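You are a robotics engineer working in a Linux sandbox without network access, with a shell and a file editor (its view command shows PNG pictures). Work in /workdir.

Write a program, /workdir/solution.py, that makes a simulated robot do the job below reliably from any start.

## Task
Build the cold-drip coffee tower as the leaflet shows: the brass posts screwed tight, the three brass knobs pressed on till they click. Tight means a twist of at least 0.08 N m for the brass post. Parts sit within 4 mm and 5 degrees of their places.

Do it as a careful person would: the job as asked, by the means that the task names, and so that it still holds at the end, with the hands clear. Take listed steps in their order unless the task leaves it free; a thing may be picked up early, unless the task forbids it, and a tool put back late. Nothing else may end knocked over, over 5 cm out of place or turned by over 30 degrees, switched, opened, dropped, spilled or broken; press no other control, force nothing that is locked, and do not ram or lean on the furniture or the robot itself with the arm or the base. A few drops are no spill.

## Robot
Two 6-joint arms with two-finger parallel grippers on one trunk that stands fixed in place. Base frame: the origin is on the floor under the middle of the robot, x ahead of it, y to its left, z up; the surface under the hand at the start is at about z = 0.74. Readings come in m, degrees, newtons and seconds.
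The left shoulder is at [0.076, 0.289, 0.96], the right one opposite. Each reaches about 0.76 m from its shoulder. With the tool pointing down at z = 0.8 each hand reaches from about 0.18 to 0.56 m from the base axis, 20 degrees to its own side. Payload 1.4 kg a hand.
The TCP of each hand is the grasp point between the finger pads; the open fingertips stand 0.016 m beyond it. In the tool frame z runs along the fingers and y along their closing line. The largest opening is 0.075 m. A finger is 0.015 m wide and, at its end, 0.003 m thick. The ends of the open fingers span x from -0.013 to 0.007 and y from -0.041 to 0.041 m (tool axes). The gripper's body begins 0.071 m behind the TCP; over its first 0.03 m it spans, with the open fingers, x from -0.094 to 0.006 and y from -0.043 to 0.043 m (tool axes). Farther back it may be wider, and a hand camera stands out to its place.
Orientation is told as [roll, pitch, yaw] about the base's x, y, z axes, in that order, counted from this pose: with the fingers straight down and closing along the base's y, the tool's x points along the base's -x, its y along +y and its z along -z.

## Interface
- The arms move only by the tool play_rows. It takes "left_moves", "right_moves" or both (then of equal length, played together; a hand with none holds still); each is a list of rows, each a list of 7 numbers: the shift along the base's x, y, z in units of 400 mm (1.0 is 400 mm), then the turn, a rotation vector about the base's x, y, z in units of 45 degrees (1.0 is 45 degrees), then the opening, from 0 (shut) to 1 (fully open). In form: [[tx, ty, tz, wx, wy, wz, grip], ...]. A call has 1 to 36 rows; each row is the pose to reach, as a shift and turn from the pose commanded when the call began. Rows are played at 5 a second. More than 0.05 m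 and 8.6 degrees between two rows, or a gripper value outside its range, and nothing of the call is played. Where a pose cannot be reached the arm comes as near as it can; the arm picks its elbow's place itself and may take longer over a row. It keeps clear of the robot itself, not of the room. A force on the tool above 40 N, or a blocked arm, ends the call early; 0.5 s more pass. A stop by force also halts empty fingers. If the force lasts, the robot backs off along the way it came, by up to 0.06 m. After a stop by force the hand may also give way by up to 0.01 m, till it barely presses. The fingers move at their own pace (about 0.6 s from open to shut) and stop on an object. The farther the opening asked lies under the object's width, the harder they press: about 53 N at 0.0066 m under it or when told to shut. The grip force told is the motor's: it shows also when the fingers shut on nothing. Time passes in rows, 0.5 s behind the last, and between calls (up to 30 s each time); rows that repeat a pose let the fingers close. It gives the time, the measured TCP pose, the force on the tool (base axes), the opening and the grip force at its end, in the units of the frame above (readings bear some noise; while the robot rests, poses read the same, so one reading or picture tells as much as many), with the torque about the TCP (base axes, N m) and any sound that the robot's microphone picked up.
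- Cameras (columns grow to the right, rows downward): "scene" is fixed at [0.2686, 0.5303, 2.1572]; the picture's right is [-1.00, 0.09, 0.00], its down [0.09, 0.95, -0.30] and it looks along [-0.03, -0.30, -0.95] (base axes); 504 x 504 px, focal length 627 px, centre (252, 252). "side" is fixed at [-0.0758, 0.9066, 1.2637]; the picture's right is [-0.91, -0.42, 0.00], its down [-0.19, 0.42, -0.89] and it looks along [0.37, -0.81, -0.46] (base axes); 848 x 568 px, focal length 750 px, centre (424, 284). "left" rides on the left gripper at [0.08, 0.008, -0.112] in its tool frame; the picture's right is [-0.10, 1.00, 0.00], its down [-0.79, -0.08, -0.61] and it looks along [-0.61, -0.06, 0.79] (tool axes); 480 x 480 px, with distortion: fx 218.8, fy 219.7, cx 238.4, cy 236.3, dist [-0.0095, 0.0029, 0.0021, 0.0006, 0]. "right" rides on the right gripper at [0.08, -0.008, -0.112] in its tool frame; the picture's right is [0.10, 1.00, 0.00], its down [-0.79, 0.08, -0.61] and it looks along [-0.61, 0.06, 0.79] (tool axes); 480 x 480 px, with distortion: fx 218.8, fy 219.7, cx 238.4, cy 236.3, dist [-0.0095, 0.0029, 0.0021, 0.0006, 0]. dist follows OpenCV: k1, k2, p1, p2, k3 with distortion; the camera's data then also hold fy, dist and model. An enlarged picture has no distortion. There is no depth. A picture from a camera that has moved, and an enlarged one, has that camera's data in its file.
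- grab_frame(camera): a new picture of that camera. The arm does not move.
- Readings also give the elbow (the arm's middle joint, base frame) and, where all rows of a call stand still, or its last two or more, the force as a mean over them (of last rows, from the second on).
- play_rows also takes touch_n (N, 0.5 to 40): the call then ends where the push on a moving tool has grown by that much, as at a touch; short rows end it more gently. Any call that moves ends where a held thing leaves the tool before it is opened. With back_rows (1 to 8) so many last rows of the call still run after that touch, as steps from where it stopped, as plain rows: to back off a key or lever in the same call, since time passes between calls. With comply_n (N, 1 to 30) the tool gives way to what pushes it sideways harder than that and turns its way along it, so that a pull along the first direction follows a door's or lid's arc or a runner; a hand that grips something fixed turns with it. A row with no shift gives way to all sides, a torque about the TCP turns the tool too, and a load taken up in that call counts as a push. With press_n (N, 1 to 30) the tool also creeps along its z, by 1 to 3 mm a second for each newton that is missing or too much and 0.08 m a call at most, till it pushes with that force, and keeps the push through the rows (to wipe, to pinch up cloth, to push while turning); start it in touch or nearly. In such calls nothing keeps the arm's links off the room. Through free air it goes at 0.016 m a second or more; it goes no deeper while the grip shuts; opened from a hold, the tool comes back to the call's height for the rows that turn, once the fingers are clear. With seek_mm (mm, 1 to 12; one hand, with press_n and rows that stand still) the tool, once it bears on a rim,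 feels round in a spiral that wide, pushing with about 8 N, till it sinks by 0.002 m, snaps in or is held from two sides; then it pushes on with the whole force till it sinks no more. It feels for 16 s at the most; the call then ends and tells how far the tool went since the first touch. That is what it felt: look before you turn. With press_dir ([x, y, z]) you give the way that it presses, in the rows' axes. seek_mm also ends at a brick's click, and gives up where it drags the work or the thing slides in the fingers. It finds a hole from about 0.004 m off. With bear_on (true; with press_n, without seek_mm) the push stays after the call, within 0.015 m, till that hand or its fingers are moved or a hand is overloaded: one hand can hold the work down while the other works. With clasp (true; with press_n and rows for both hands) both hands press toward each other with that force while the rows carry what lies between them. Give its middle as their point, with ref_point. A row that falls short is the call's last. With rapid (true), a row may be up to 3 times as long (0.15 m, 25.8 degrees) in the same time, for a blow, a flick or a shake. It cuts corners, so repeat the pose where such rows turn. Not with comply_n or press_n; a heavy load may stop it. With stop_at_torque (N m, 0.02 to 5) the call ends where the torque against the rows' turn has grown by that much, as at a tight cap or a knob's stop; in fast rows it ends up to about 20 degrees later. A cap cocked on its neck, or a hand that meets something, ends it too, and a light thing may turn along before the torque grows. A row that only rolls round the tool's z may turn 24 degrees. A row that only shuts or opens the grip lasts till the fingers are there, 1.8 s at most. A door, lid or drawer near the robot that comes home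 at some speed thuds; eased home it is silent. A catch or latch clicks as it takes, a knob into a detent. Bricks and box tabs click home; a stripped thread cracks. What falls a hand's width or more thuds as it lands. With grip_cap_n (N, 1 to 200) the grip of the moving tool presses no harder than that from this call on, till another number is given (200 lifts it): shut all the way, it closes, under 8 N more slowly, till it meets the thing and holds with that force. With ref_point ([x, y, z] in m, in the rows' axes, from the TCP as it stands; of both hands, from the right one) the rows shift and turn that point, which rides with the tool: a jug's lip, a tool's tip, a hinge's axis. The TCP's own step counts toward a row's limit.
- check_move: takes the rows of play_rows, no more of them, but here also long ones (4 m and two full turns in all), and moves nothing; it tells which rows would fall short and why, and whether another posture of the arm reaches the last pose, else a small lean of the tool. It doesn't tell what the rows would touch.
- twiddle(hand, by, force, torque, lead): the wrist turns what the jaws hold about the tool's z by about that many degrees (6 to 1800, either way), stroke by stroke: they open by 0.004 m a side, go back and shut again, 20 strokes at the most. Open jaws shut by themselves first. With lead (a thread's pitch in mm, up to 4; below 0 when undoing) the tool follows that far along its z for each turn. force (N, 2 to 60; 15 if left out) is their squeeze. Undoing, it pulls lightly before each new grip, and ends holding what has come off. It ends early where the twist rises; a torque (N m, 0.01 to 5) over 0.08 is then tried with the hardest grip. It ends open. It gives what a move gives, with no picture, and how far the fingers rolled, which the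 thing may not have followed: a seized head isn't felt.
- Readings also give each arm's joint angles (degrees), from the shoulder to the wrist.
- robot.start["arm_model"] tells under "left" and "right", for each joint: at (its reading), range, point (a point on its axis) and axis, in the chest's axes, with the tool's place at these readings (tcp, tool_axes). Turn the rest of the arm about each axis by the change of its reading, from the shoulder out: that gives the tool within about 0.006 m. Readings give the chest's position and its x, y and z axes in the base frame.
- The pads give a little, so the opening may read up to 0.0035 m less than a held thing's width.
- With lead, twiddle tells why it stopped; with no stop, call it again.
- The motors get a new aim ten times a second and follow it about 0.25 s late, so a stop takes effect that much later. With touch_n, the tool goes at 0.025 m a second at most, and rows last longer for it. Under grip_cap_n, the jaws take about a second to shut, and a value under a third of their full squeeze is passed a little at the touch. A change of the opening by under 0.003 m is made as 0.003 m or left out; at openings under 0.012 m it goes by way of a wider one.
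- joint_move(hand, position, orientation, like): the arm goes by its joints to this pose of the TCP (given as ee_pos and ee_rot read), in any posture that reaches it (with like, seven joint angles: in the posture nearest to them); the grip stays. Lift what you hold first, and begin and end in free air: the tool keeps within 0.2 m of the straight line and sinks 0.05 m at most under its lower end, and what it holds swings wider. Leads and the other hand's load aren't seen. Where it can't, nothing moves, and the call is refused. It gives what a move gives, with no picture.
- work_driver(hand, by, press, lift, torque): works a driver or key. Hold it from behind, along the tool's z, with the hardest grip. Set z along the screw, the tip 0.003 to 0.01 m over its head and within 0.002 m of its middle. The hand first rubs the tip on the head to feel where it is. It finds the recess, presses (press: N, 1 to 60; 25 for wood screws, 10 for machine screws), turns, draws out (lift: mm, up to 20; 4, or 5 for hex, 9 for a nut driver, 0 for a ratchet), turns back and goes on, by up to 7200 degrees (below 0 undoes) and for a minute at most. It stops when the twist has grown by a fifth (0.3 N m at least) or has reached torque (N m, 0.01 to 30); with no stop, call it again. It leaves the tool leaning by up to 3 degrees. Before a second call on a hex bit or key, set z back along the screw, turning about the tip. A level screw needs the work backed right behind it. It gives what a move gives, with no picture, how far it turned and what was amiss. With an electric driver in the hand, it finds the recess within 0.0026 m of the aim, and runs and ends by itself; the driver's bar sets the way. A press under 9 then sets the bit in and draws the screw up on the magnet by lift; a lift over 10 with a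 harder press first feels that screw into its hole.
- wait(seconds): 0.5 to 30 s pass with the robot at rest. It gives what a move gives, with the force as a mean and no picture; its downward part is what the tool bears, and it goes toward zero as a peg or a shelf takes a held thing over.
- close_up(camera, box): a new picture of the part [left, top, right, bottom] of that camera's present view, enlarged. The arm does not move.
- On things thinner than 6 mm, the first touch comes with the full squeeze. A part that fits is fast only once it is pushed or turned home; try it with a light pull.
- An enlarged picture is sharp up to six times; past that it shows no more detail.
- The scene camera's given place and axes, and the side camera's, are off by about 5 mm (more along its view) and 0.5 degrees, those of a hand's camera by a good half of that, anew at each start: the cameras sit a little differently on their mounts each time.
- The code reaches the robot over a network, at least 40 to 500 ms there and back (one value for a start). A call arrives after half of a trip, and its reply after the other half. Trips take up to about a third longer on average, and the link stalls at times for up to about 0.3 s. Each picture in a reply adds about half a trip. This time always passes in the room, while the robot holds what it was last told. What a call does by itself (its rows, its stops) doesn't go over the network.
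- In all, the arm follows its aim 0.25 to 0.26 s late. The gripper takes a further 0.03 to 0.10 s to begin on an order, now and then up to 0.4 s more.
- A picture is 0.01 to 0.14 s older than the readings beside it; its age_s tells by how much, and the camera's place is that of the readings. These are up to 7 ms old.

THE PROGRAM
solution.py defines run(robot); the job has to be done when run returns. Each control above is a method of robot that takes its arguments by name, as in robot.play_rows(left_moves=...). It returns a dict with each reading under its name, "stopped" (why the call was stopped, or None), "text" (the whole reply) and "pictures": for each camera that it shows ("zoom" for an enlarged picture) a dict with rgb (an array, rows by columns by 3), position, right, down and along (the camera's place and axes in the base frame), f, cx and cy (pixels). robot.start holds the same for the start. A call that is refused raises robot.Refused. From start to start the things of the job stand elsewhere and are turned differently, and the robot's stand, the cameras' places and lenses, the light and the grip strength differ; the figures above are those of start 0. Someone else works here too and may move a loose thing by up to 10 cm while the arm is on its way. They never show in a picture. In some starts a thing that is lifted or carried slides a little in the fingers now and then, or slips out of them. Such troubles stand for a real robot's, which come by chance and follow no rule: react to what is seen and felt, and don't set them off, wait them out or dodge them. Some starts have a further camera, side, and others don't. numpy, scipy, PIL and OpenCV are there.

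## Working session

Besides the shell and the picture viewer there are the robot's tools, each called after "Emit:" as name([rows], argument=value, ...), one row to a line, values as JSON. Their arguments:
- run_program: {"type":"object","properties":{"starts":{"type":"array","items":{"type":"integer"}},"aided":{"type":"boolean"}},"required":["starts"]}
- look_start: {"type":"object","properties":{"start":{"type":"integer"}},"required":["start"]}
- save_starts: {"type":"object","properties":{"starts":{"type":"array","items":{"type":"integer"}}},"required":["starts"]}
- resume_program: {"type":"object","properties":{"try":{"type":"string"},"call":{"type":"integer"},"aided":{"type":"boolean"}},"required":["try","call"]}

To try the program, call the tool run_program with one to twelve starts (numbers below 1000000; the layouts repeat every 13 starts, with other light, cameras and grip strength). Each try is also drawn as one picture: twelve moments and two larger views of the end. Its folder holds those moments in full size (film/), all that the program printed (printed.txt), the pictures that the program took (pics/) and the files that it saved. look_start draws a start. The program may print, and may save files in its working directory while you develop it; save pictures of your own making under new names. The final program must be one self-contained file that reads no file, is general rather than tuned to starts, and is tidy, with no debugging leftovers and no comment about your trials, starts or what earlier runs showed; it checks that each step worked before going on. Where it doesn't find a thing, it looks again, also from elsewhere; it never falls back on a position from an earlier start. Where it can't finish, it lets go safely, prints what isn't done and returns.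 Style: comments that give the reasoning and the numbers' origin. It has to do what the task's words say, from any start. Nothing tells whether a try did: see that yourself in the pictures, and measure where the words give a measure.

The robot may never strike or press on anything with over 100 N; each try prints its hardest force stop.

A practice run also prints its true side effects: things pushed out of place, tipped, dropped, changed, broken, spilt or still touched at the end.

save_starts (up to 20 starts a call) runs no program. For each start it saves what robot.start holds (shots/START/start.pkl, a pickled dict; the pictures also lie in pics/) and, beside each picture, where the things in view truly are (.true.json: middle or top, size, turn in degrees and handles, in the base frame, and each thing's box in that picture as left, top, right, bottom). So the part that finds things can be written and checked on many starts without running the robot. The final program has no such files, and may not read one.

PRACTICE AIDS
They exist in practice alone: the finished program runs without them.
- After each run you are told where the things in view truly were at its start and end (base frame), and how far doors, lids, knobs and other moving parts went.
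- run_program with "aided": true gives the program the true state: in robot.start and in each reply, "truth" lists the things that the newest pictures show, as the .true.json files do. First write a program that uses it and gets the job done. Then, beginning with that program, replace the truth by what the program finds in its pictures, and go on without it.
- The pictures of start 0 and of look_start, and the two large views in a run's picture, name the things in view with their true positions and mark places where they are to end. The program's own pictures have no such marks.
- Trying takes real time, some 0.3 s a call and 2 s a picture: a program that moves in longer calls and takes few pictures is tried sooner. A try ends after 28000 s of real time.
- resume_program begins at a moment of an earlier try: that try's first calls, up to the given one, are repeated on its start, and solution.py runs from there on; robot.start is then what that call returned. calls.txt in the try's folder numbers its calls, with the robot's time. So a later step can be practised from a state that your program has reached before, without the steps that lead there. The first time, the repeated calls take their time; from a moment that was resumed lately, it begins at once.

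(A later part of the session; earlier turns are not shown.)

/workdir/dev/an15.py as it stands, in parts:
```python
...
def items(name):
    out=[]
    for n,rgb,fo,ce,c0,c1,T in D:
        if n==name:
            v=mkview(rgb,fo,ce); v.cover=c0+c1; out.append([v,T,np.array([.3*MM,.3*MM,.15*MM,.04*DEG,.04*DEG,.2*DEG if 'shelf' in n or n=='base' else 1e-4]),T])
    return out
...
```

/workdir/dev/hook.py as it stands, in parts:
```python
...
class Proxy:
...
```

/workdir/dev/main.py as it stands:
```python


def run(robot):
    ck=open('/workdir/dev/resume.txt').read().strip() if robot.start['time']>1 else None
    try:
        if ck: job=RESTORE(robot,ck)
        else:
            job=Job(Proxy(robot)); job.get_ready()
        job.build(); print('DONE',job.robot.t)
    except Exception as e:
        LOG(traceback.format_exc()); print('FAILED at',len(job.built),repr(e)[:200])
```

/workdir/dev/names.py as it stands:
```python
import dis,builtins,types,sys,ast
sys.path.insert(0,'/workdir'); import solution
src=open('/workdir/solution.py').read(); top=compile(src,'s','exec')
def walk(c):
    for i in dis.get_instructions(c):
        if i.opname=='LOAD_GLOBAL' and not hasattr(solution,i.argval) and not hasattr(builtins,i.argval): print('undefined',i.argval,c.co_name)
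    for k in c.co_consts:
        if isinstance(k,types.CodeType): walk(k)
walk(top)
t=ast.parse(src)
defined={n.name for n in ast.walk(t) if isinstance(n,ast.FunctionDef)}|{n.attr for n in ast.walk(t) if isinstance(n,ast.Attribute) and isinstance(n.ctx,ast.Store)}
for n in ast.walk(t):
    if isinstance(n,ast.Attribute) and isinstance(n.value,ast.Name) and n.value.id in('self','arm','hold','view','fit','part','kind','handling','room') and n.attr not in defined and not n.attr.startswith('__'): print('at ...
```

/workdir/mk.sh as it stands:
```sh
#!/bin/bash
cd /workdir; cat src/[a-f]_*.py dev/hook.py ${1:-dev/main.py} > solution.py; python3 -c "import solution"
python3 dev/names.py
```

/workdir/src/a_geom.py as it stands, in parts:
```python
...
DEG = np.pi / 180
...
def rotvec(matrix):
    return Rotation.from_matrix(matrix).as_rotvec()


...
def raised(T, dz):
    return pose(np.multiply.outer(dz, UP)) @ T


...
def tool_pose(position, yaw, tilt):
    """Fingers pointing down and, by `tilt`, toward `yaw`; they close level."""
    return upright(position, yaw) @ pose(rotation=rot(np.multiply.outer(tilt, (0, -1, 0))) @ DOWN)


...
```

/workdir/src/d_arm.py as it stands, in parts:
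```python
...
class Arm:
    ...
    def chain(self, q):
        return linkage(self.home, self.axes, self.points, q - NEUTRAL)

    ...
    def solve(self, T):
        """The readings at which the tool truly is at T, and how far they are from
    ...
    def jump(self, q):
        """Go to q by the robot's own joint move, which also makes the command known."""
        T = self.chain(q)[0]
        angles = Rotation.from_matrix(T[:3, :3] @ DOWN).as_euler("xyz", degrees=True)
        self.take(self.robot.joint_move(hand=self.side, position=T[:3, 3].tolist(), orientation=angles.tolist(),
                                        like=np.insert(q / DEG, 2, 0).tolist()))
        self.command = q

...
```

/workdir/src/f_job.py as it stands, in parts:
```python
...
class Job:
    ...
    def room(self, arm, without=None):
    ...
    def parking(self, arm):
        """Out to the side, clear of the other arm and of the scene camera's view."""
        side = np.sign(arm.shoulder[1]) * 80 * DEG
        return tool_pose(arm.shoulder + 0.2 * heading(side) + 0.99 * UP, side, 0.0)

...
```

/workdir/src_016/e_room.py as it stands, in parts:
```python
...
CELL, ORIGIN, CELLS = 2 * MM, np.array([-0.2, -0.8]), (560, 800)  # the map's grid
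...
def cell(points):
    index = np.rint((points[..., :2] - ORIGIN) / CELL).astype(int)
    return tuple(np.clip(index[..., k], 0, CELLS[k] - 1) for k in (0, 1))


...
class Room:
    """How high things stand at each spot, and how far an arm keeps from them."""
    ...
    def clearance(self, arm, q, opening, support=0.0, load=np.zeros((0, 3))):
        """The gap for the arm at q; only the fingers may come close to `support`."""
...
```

View /workdir/pics/a.png

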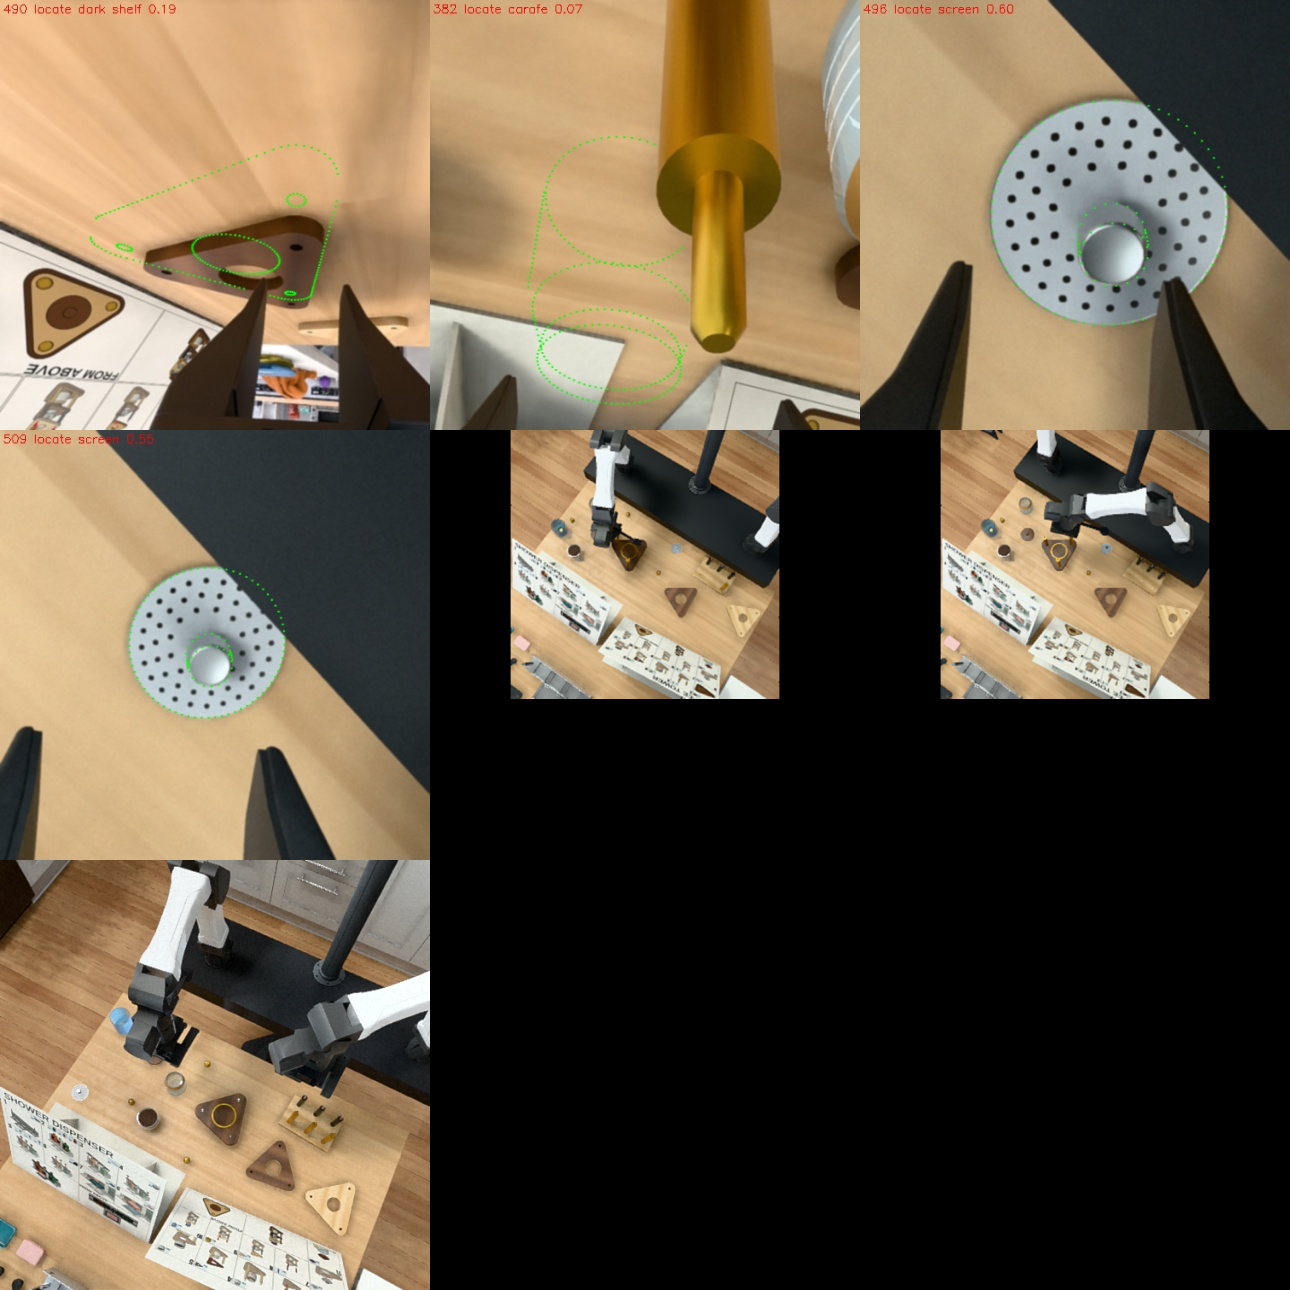

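```bash
cd /workdir
cat > dev/m_chk.py <<'E'


def run(robot):
    job=Job(Proxy(robot)); rng=np.random.default_rng(1); out=[]
    for arm in job.arms: arm.jump(arm.solve(job.parking(arm))[0])
    ground=np.full(CELLS,.5,np.float32); (x,r),(_,l)=(cell(np.array((0.16,y,0))) for y in (-.435,.435)); ground[:x,r:l]=.86; room=Room(ground,[])
    for arm in job.arms:
        side=np.sign(arm.shoulder[1]); n=0
        arm.jump(arm.solve(tool_pose(arm.shoulder+(.24,-side*.1,1.0),-side*.4,0.))[0])
        while n<330:
            p=np.array([rng.uniform(.17,.3),side*rng.uniform(-.1,.48),rng.choice([.755,.775,.81])])
            T=tool_pose(p,rng.uniform(-np.pi,np.pi),rng.uniform(-35,40)*DEG)
            q,slack=arm.solve(T); q2,s2=arm.solve(raised(T,.08))
            if min(slack,s2)<2*DEG: continue
            gap=room.clearance(arm,q,.03)
            if gap<-.002 or (gap>=.03 and rng.random()>.1): continue
            n+=1; o=arm.chain(arm.command)[0]
            path=np.vstack([np.linspace(arm.command,q2,8)[1:],np.linspace(q2,q,4)[1:]])
            rows=[[*(P[:3,3]-o[:3,3])/.4,*rotvec(P[:3,:3]@o[:3,:3].T)/(45*DEG),.4] for P in arm.chain(path)[0]]
            try: r=robot.check_move(**{arm.side+'_moves':np.array(rows).tolist()})
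            except robot.Refused as e: r={'text':'REFUSED '+str(e)}
            out.append((arm.side,T,q,float(gap),{k:v for k,v in r.items() if k!='pictures'}))
        arm.jump(arm.solve(job.parking(arm))[0])
    pickle.dump(out,open('chk.pkl','wb'))
E
./mk.sh dev/m_chk.py
```

```text
attr? fit any 974
```

Emit:
run_program(starts=[4])

```text
start 4: the program ran to its end; ended at 108 s after 666 calls; force stops 0; side effects: none; picture: runs/020_start4/film.png
truly, at the start (base frame, m): tower base middle [0.41, -0.037, 0.754], turned 9.0 degrees; black post middle [0.385, 0.211, 0.799], turned -113.0 degrees; black post middle [0.365, 0.163, 0.799], turned -113.0 degrees; black post middle [0.345, 0.115, 0.799], turned -113.0 degrees; dark shelf middle [0.605, 0.134, 0.745], turned -74.0 degrees; pale shelf middle [0.598, 0.325, 0.745], turned 95.0 degrees; glass carafe middle [0.579, -0.439, 0.774], turned 22.0 degrees; grounds cup middle [0.484, -0.19, 0.764], turned -79.0 degrees; drip screen middle [0.612, -0.166, 0.75], turned 146.0 degrees; blue water tank middle [0.544, -0.289, 0.779], turned -135.0 degrees; tank lid middle [0.425, -0.291, 0.755], turned -19.0 degrees; brass post middle [0.437, 0.189, 0.81], turned -113.0 degrees; brass knob middle [0.586, -0.027, 0.75], turned 61.0 degrees; brass post middle [0.417, 0.141, 0.81], turned -113.0 degrees; brass knob middle [0.452, -0.436, 0.75], turned 18.0 degrees; brass post middle [0.397, 0.093, 0.81], turned -113.0 degrees
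truly, at the end (base frame, m): tower base middle [0.41, -0.037, 0.754], turned 9.0 degrees; black post middle [0.385, 0.211, 0.799], turned -113.0 degrees; black post middle [0.365, 0.163, 0.799], turned -113.0 degrees; black post middle [0.345, 0.115, 0.799], turned -113.0 degrees; dark shelf middle [0.605, 0.134, 0.745], turned -74.0 degrees; pale shelf middle [0.598, 0.325, 0.745], turned 95.0 degrees; glass carafe middle [0.579, -0.439, 0.774], turned 22.0 degrees; grounds cup middle [0.484, -0.19, 0.764], turned -79.0 degrees; drip screen middle [0.612, -0.166, 0.75], turned 146.0 degrees; blue water tank middle [0.544, -0.289, 0.779], turned -135.0 degrees; tank lid middle [0.425, -0.291, 0.755], turned -19.0 degrees; brass post middle [0.437, 0.189, 0.81], turned -113.0 degrees; brass knob middle [0.586, -0.027, 0.75], turned 61.0 degrees; brass post middle [0.417, 0.141, 0.81], turned -113.0 degrees; brass knob middle [0.452, -0.436, 0.75], turned 18.0 degrees; brass post middle [0.397, 0.093, 0.81], turned -113.0 degrees
```

```bash
cd /workdir; ls; wc -l src/*.py dev/*.py; cat mk.sh
```

```text
dev
mk.sh
pics
rect_side.py
runs
shots
solution.py
src
src_016
src_old
start0
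   110 src/a_geom.py
   207 src/b_shapes.py
   187 src/c_vision.py
   118 src/c_vsurvey.py
   244 src/d_arm.py
   137 src/e_room.py
   634 src/f_job.py
    19 dev/an1.py
    23 dev/an10.py
    11 dev/an11.py
    32 dev/an12.py
    13 dev/an13.py
    33 dev/an14.py
    31 dev/an15.py
    22 dev/an16.py
    20 dev/an17.py
    15 dev/an18.py
    16 dev/an19.py
    16 dev/an2.py
     7 dev/an20.py
    11 dev/an21.py
    17 dev/an22.py
     9 dev/an23.py
    11 dev/an24.py
    19 dev/an3.py
    18 dev/an30.py
    16 dev/an31.py
    17 dev/an32.py
    30 dev/an4.py
    33 dev/an5.py
    33 dev/an6.py
    33 dev/an7.py
    18 dev/an8.py
    38 dev/an9.py
    77 dev/common.py
     6 dev/ed.py
    44 dev/exp1.py
    67 dev/exp2.py
    33 dev/exp3.py
    22 dev/exp4.py
    38 dev/exp5.py
    23 dev/exp6.py
    17 dev/exp7.py
    45 dev/exp8.py
    77 dev/hook.py
    12 dev/jl.py
    42 dev/kin0.py
    58 dev/lib.py
    24 dev/m_chk.py
    15 dev/m_dip.py
    21 dev/m_fric.py
    11 dev/main.py
     8 dev/mont.py
    13 dev/names.py
    19 dev/plan_all.py
    26 dev/shapefit.py
   132 dev/vis0.py
  3028 total
#!/bin/bash
cd /workdir; cat src/[a-f]_*.py dev/hook.py ${1:-dev/main.py} > solution.py; python3 -c "import solution"
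python3 dev/names.py
```

```bash
cd /workdir; cat src/a_geom.py src/b_shapes.py
```

```text
from itertools import combinations, product

import cv2
import numpy as np
from numpy.linalg import inv, norm
from scipy.linalg import block_diag
from scipy.optimize import least_squares
from scipy.spatial import ConvexHull
from scipy.spatial.transform import Rotation

MM = 0.001
DEG = np.pi / 180
UP = np.array([0.0, 0.0, 1.0])
DOWN = np.diag([-1.0, 1.0, -1.0])  # tool axes at roll = pitch = yaw = 0
TABLE = 0.74  # given; the hands' calibration absorbs what is left over


class Trouble(Exception):
    """A step did not work out."""


class Lost(Trouble):
    """A part is not where it should be."""


# --------------------------------------------------------------------- poses
# Poses are 4 x 4 matrices; most helpers also take whole arrays of them.

def rot(vector):
    vector = np.asarray(vector, float)
    if vector.ndim == 1:
        return cv2.Rodrigues(vector)[0]
    return Rotation.from_rotvec(np.nan_to_num(vector).reshape(-1, 3)).as_matrix().reshape(*vector.shape, 3)


def rotvec(matrix):
    return Rotation.from_matrix(matrix).as_rotvec()


def pose(position=(0, 0, 0), rotation=np.eye(3)):
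    T = np.zeros(np.broadcast_shapes(np.shape(position)[:-1], rotation.shape[:-2]) + (4, 4))
    T[..., :3, :3], T[..., :3, 3], T[..., 3, 3] = rotation, position, 1
    return T


def upright(position=(0, 0, 0), yaw=0.0):
    return pose(position, rot(np.multiply.outer(yaw, UP)))


def apply(T, points):
    points = np.asarray(points, float)
    return points @ T[..., :3, :3].swapaxes(-1, -2) + (T[..., :3, 3] if points.ndim == 1 else T[..., None, :3, 3])


def nudge(d):
    """The pose for a shift d[:3] and a turn d[3:]."""
    return pose(d[..., :3], rot(d[..., 3:]))


def offset(A, B):
    """Shift and turn from A to B in A's axes: B = A @ nudge(offset(A, B))."""
    D = inv(A) @ B
    return np.r_[D[:3, 3], rotvec(D[:3, :3])]


def raised(T, dz):
    return pose(np.multiply.outer(dz, UP)) @ T


def turned(T, centre, yaw):
    """T turned about the plumb line through `centre`."""
    return upright(centre, yaw) @ pose(-centre) @ T


def yaw_of(T):
    return np.arctan2(T[1, 0] - T[0, 1], T[0, 0] + T[1, 1])


def lean_of(T):
    return np.arccos(np.clip(T[..., 2, 2], -1, 1))


def levelled(T, z=None):
    return upright((T[0, 3], T[1, 3], T[2, 3] if z is None else z), yaw_of(T))


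def wrap(angle, period=2 * np.pi):
    return (angle + period / 2) % period - period / 2


def heading(yaw):
    return np.stack([np.cos(yaw), np.sin(yaw), 0 * yaw], -1)


def tool_pose(position, yaw, tilt):
    """Fingers pointing down and, by `tilt`, toward `yaw`; they close level."""
    return upright(position, yaw) @ pose(rotation=rot(np.multiply.outer(tilt, (0, -1, 0))) @ DOWN)


def unit(v):
    return v / (norm(v, axis=-1, keepdims=True) + 1e-12)


def apart(A, B):
    """Level distance between two poses."""
    return norm(A[:2, 3] - B[:2, 3])


def cross(a, b):
    return a[..., [1, 2, 0]] * b[..., [2, 0, 1]] - a[..., [2, 0, 1]] * b[..., [1, 2, 0]]

# -------------------------------------------------------------------- shapes
# All sizes are in mm and were measured on enlarged pictures of the kit.  A
# shape's origin is the middle of its underside.

CORNERS = 60 * MM * np.array([heading(a * DEG) for a in (0, 120, 240)])
BASE_TOP, BRASS_BODY, BLACK_BODY, SHELF = 18 * MM, 90 * MM, 72 * MM, 10 * MM
RACK_TOP = 14 * MM


def circle(r, z, count):
    """Points of a level circle and their tangents."""
    a = (np.arange(count) + 0.5) * 2 * np.pi / count
    c, s = np.cos(a), np.sin(a)
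    return np.c_[r * c, r * s, np.full(count, z)], np.c_[-s, c, 0 * a]


def segment(a, b, count):
    t = (np.arange(count)[:, None] + 0.5) / count
    return a + (b - a) * t, np.tile(unit(b - a), (count, 1))


def triangle(r):
    """Outline and outward normals of a plate whose corners have radius r."""
    points, normals = [], []
    for k in range(3):
        arc = np.array([heading((120 * k + a) * DEG) for a in np.linspace(-55, 55, 12)])
        side = np.tile(heading((120 * k + 60) * DEG), (30, 1))
        points += [CORNERS[k] + r * arc, segment(CORNERS[k], CORNERS[(k + 1) % 3], 30)[0] + r * side]
        normals += [arc, side]
    return np.vstack(points), np.vstack(normals)


def solid(points):
    """The bounding planes of a convex body."""
    return np.unique(ConvexHull(points).equations.round(7), axis=0)


class Shape:
    """The edges a thing shows in a picture and the solids that hide edges."""

    def __init__(self):
        self.lines, self.walls, self.plates, self.solids = [], [], [], []

    def rim(self, r, z, weight=1.0, at=(0, 0, 0)):
        points, tangents = circle(r * MM, z * MM, int(np.clip(3 * r, 16, 72)))
        self.lines.append((points + at, tangents, weight))
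        return self

    def wall(self, r0, z0, r1, z1, weight=1.0, at=(0, 0, 0), opaque=True):
        """A cylinder or cone; its outline depends on where it is seen from."""
        r0, z0, r1, z1 = MM * np.array([r0, z0, r1, z1])
        if weight:
            self.walls.append((np.array(at, float), r0, z0, r1, z1, weight))
        if opaque:
            self.solids.append(solid(np.vstack([circle(r0, z0, 16)[0], circle(r1, z1, 16)[0]]) + at))
        return self

    def plate(self, r, thickness, bevel, foot):
        """A triangular plate; `foot` weighs its lower edge, which a shadow may blur."""
        points, normals = triangle((r - bevel) * MM)
        low, high = bevel * MM, (thickness - bevel) * MM
        self.plates.append((points, normals, low, high, bevel * MM, foot))
        core = triangle((r - bevel / 2) * MM)[0][::3]
        self.solids.append(solid(np.vstack([core + low / 2 * UP, core + (high + low / 2) * UP])))
        return self

    def add(self, other, at):
        """Take in another shape, shifted to `at`."""
        self.lines += [(p + at, d, w) for p, d, w in other.lines]
        self.walls += [(w[0] + at, *w[1:]) for w in other.walls]
        self.plates += [(p[0] + at, *p[1:]) for p in other.plates]
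        self.solids += [np.c_[s[:, :3], s[:, 3] - s[:, :3] @ at] for s in other.solids]
        return self

    def edges(self, eye):
        """Points, tangents and weights of all edges as seen from `eye`."""
        found = [(p, d, np.full(len(p), w)) for p, d, w in self.lines]
        for at, r0, z0, r1, z1, weight in self.walls:
            e = eye - at
            cos = (r0 + (r1 - r0) / (z1 - z0) * (e[2] - z0)) / (np.hypot(e[0], e[1]) + 1e-9)
            for sign in (-1, 1) if abs(cos) < 0.98 else ():
                out = heading(np.arctan2(e[1], e[0]) + sign * np.arccos(cos))
                p, d = segment(at + r0 * out + z0 * UP, at + r1 * out + z1 * UP,
                               max(2, int((z1 - z0) / (2 * MM) + 0.25)))
                found.append((p, d, np.full(len(p), weight)))
        for points, normals, low, high, bevel, foot in self.plates:
            tangents = np.c_[-normals[:, 1], normals[:, 0], normals[:, 2]]
            for z, sign, weight in ((high, 1, 1.0), (low, -1, foot)):
                sight = eye - points - z * UP
                out, up = unit(np.c_[(sight * normals).sum(1), sight[:, 2]]).T
                grazing = normals * abs(up)[:, None] + sign * abs(out)[:, None] * UP
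                keep = sign * out * up < 0
                found.append(((points + z * UP + bevel * grazing)[keep], tangents[keep],
                              np.full(keep.sum(), weight)))
        return [np.concatenate(column) for column in zip(*found)]


def base_shape(studs=(0, 1, 2)):
    shape = Shape().plate(21.85, 18, 2, foot=0.05).rim(33.57, 22.95).rim(30, 22.95)
    for k in studs:
        shape.wall(2.95, 19, 2.95, 27, 2, at=CORNERS[k]).rim(1.9, 29, 0.3, at=CORNERS[k])
    return shape


def shelf_shape(hole):
    shape = Shape().plate(15, 10, 0.1, foot=0.3).rim(hole, 10)
    for corner in CORNERS:
        shape.rim(3.55, 10, at=corner)
    return shape


def post_shape(body, pin):
    return (Shape().wall(7.41, 0, 7.41, body).rim(7.46, 0).rim(7.5, body)
            .wall(2.96, body, 2.96, body + pin - 2).wall(2.96, body + pin - 2, 1.7, body + pin)
            .rim(1.7, body + pin, 0.3))


def knob_shape():
    return (Shape().rim(8.95, 0).wall(8.88, 0, 8.88, 13.7).wall(8.88, 13.7, 7.5, 17.1).wall(7.5, 17.1, 4, 19.6)
            .rim(7.5, 17.1, 0.5).rim(4, 19.6, 0.5))


def carafe_shape():
    shape = Shape().wall(29, 2, 29, 46, 0.7, opaque=False).rim(28.5, 0.5, 0.3)
    return shape.wall(26.8, 50.3, 22.5, 63.3, 1.5).rim(26.8, 50.3).rim(22.5, 63.3).rim(22.9, 69, 0.5)


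def cup_shape():
    shape = Shape().wall(28, 18, 28, 48, opaque=False).rim(28, 48).rim(26, 48, 0.5)
    shape.wall(25.6, 20, 25.6, 36, 0.5).rim(25.6, 36).rim(28, 18, 0.5)
    return shape.wall(22, 2, 22, 18, 0.5).rim(21, 0, 0.3)


def screen_shape():
    shape = Shape().wall(23.6, 0, 23.6, 2, 0).rim(23.6, 2).wall(4, 2, 4, 11, 0.5)
    return shape.wall(6.5, 11, 6.5, 20.5).rim(6.2, 20.7, 0.5).rim(6.5, 11, 0.5)


def tank_shape():
    shape = Shape().wall(29, 18, 29, 78, opaque=False).rim(29, 78).rim(27, 78, 0.5)
    return shape.rim(29, 18, 0.5).wall(17.2, 3, 17.2, 18, 0.5).rim(17.2, 3, 0.3)


def lid_shape():
    shape = Shape().wall(29, 7, 29, 11.6).rim(29, 7, 0.5).rim(28.7, 11.9).wall(24, 0, 26, 7, 0.3)
    return shape.rim(24, 0, 0.2).wall(6, 12, 6, 20, 0).wall(9, 20, 9, 29.3, 0.5).rim(8.7, 29.7, 0.5)


class Kind:
    """A kind of part: its shape, the cylinder round it, and the colour that
    level rings (r, z) on it show."""

    def __init__(self, name, shape, radius, height, colour, rings, count=1):
        self.name, self.shape, self.count, self.colour = name, shape, count, colour
        self.radius, self.height = radius * MM, height * MM
        self.probes = np.vstack([circle(r * MM, z * MM, 16 // len(rings))[0] for r, z in rings])
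        self.floor = TABLE + RACK_TOP * ("post" in name)  # what it stands on at the start
        self.plate = bool(shape.plates)
        self.bulk = Shape().wall(radius, 0, radius, height, 0) if name in ("carafe", "cup", "tank") else shape


# Colours as logarithms against the table's: brightness, red over green and
# green over blue; each with its spread under different lights.
DARK_WOOD, PALE_WOOD = ((-0.6, 0.08, -0.02), (0.3, 0.09, 0.18)), ((0.13, -0.04, 0), (0.2, 0.06, 0.1))
BRASS, BLACK = ((-0.45, 0.15, 1.3), (0.5, 0.15, 0.55)), ((-1.5, 0, 0.1), (0.55, 0.2, 0.35))
COFFEE, LEATHER = ((-1.03, 0.11, 0), (0.25, 0.1, 0.18)), ((-0.35, 0.05, 0.14), (0.22, 0.12, 0.2))
STEEL, BLUE = ((0.1, -0.22, -0.3), (0.45, 0.08, 0.12)), ((-0.49, -0.46, -0.36), (0.35, 0.18, 0.22))
BARE = (0, 0, 0), (0.4, 0.07, 0.12)

# The plainest to tell come first; what they cover is not searched again.
KIT = {kind.name: kind for kind in (
    Kind("base", base_shape(), 82, 29, DARK_WOOD, [(40, 18), (20, 18)]),
    Kind("dark shelf", shelf_shape(23), 75, 10, DARK_WOOD, [(36, 10)]),
    Kind("pale shelf", shelf_shape(18), 75, 10, PALE_WOOD, [(32, 10)]),
    Kind("tank", tank_shape(), 29, 78, BLUE, [(18, 35), (18, 60)]),
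    Kind("cup", cup_shape(), 28, 48, COFFEE, [(13, 36)]),
    Kind("lid", lid_shape(), 29, 30, DARK_WOOD, [(19, 12)]),
    Kind("screen", screen_shape(), 24, 21, STEEL, [(16, 2)]),
    Kind("brass post", post_shape(89.9, 22), 7.5, 112, BRASS, [(3, z) for z in (15, 38, 60, 82)], 3),
    Kind("black post", post_shape(71.9, 18), 7.5, 90, BLACK, [(3, z) for z in (12, 30, 48, 65)], 3),
    Kind("carafe", carafe_shape(), 29, 69, LEATHER, [(24.5, 56)]),
    Kind("knob", knob_shape(), 9, 20, BRASS, [(4, 7), (4, 13)], 3))}

# A finger in tool axes, as its camera shows it: at each z, the x of the pad's
# far edge and the finger's thickness.  The near edge runs at x = 6.2.
FINGER = MM * np.array([(14.2, -5.75, 2.3), (6.2, -13.5, 4.0), (-6.8, -22.9, 6.0),
                        (-18.8, -30.3, 9.8), (-30.8, -38.0, 15.1), (-48.0, -58.0, 24.0), (-60.0, -94.0, 31.0)])


def finger_shape(width):
    shape = Shape()
    z, far, thick = FINGER[:-1].T
    for side in (-1, 1):
        inner = np.c_[far, np.full(len(z), side * width / 2), z]
        outer = np.c_[np.full(len(z), 6.2 * MM), side * (width / 2 + thick), z]
        tip = np.array([(4.5 * MM, side * (width / 2 + y * MM), 17.2 * MM) for y in (0.5, 2.5)])
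        for line in (inner, outer):
            shape.lines += [(*segment(a, b, 5), 1.0) for a, b in zip(line[:4], line[1:5])]
        shape.lines.append((*segment(*tip, 3), 3.0))
        across = np.array([0, 1, 0])
        shape.solids.append(solid(np.vstack([tip, inner, outer, inner + (outer - inner) * across,
                                             outer + (inner - outer) * across])))
    body = [(x, y, z) for x in (-0.094, 0.008) for y in (-0.07, 0.07) for z in (-0.2, -0.052)]
    shape.solids.append(solid(np.array(body)))
    return shape
```

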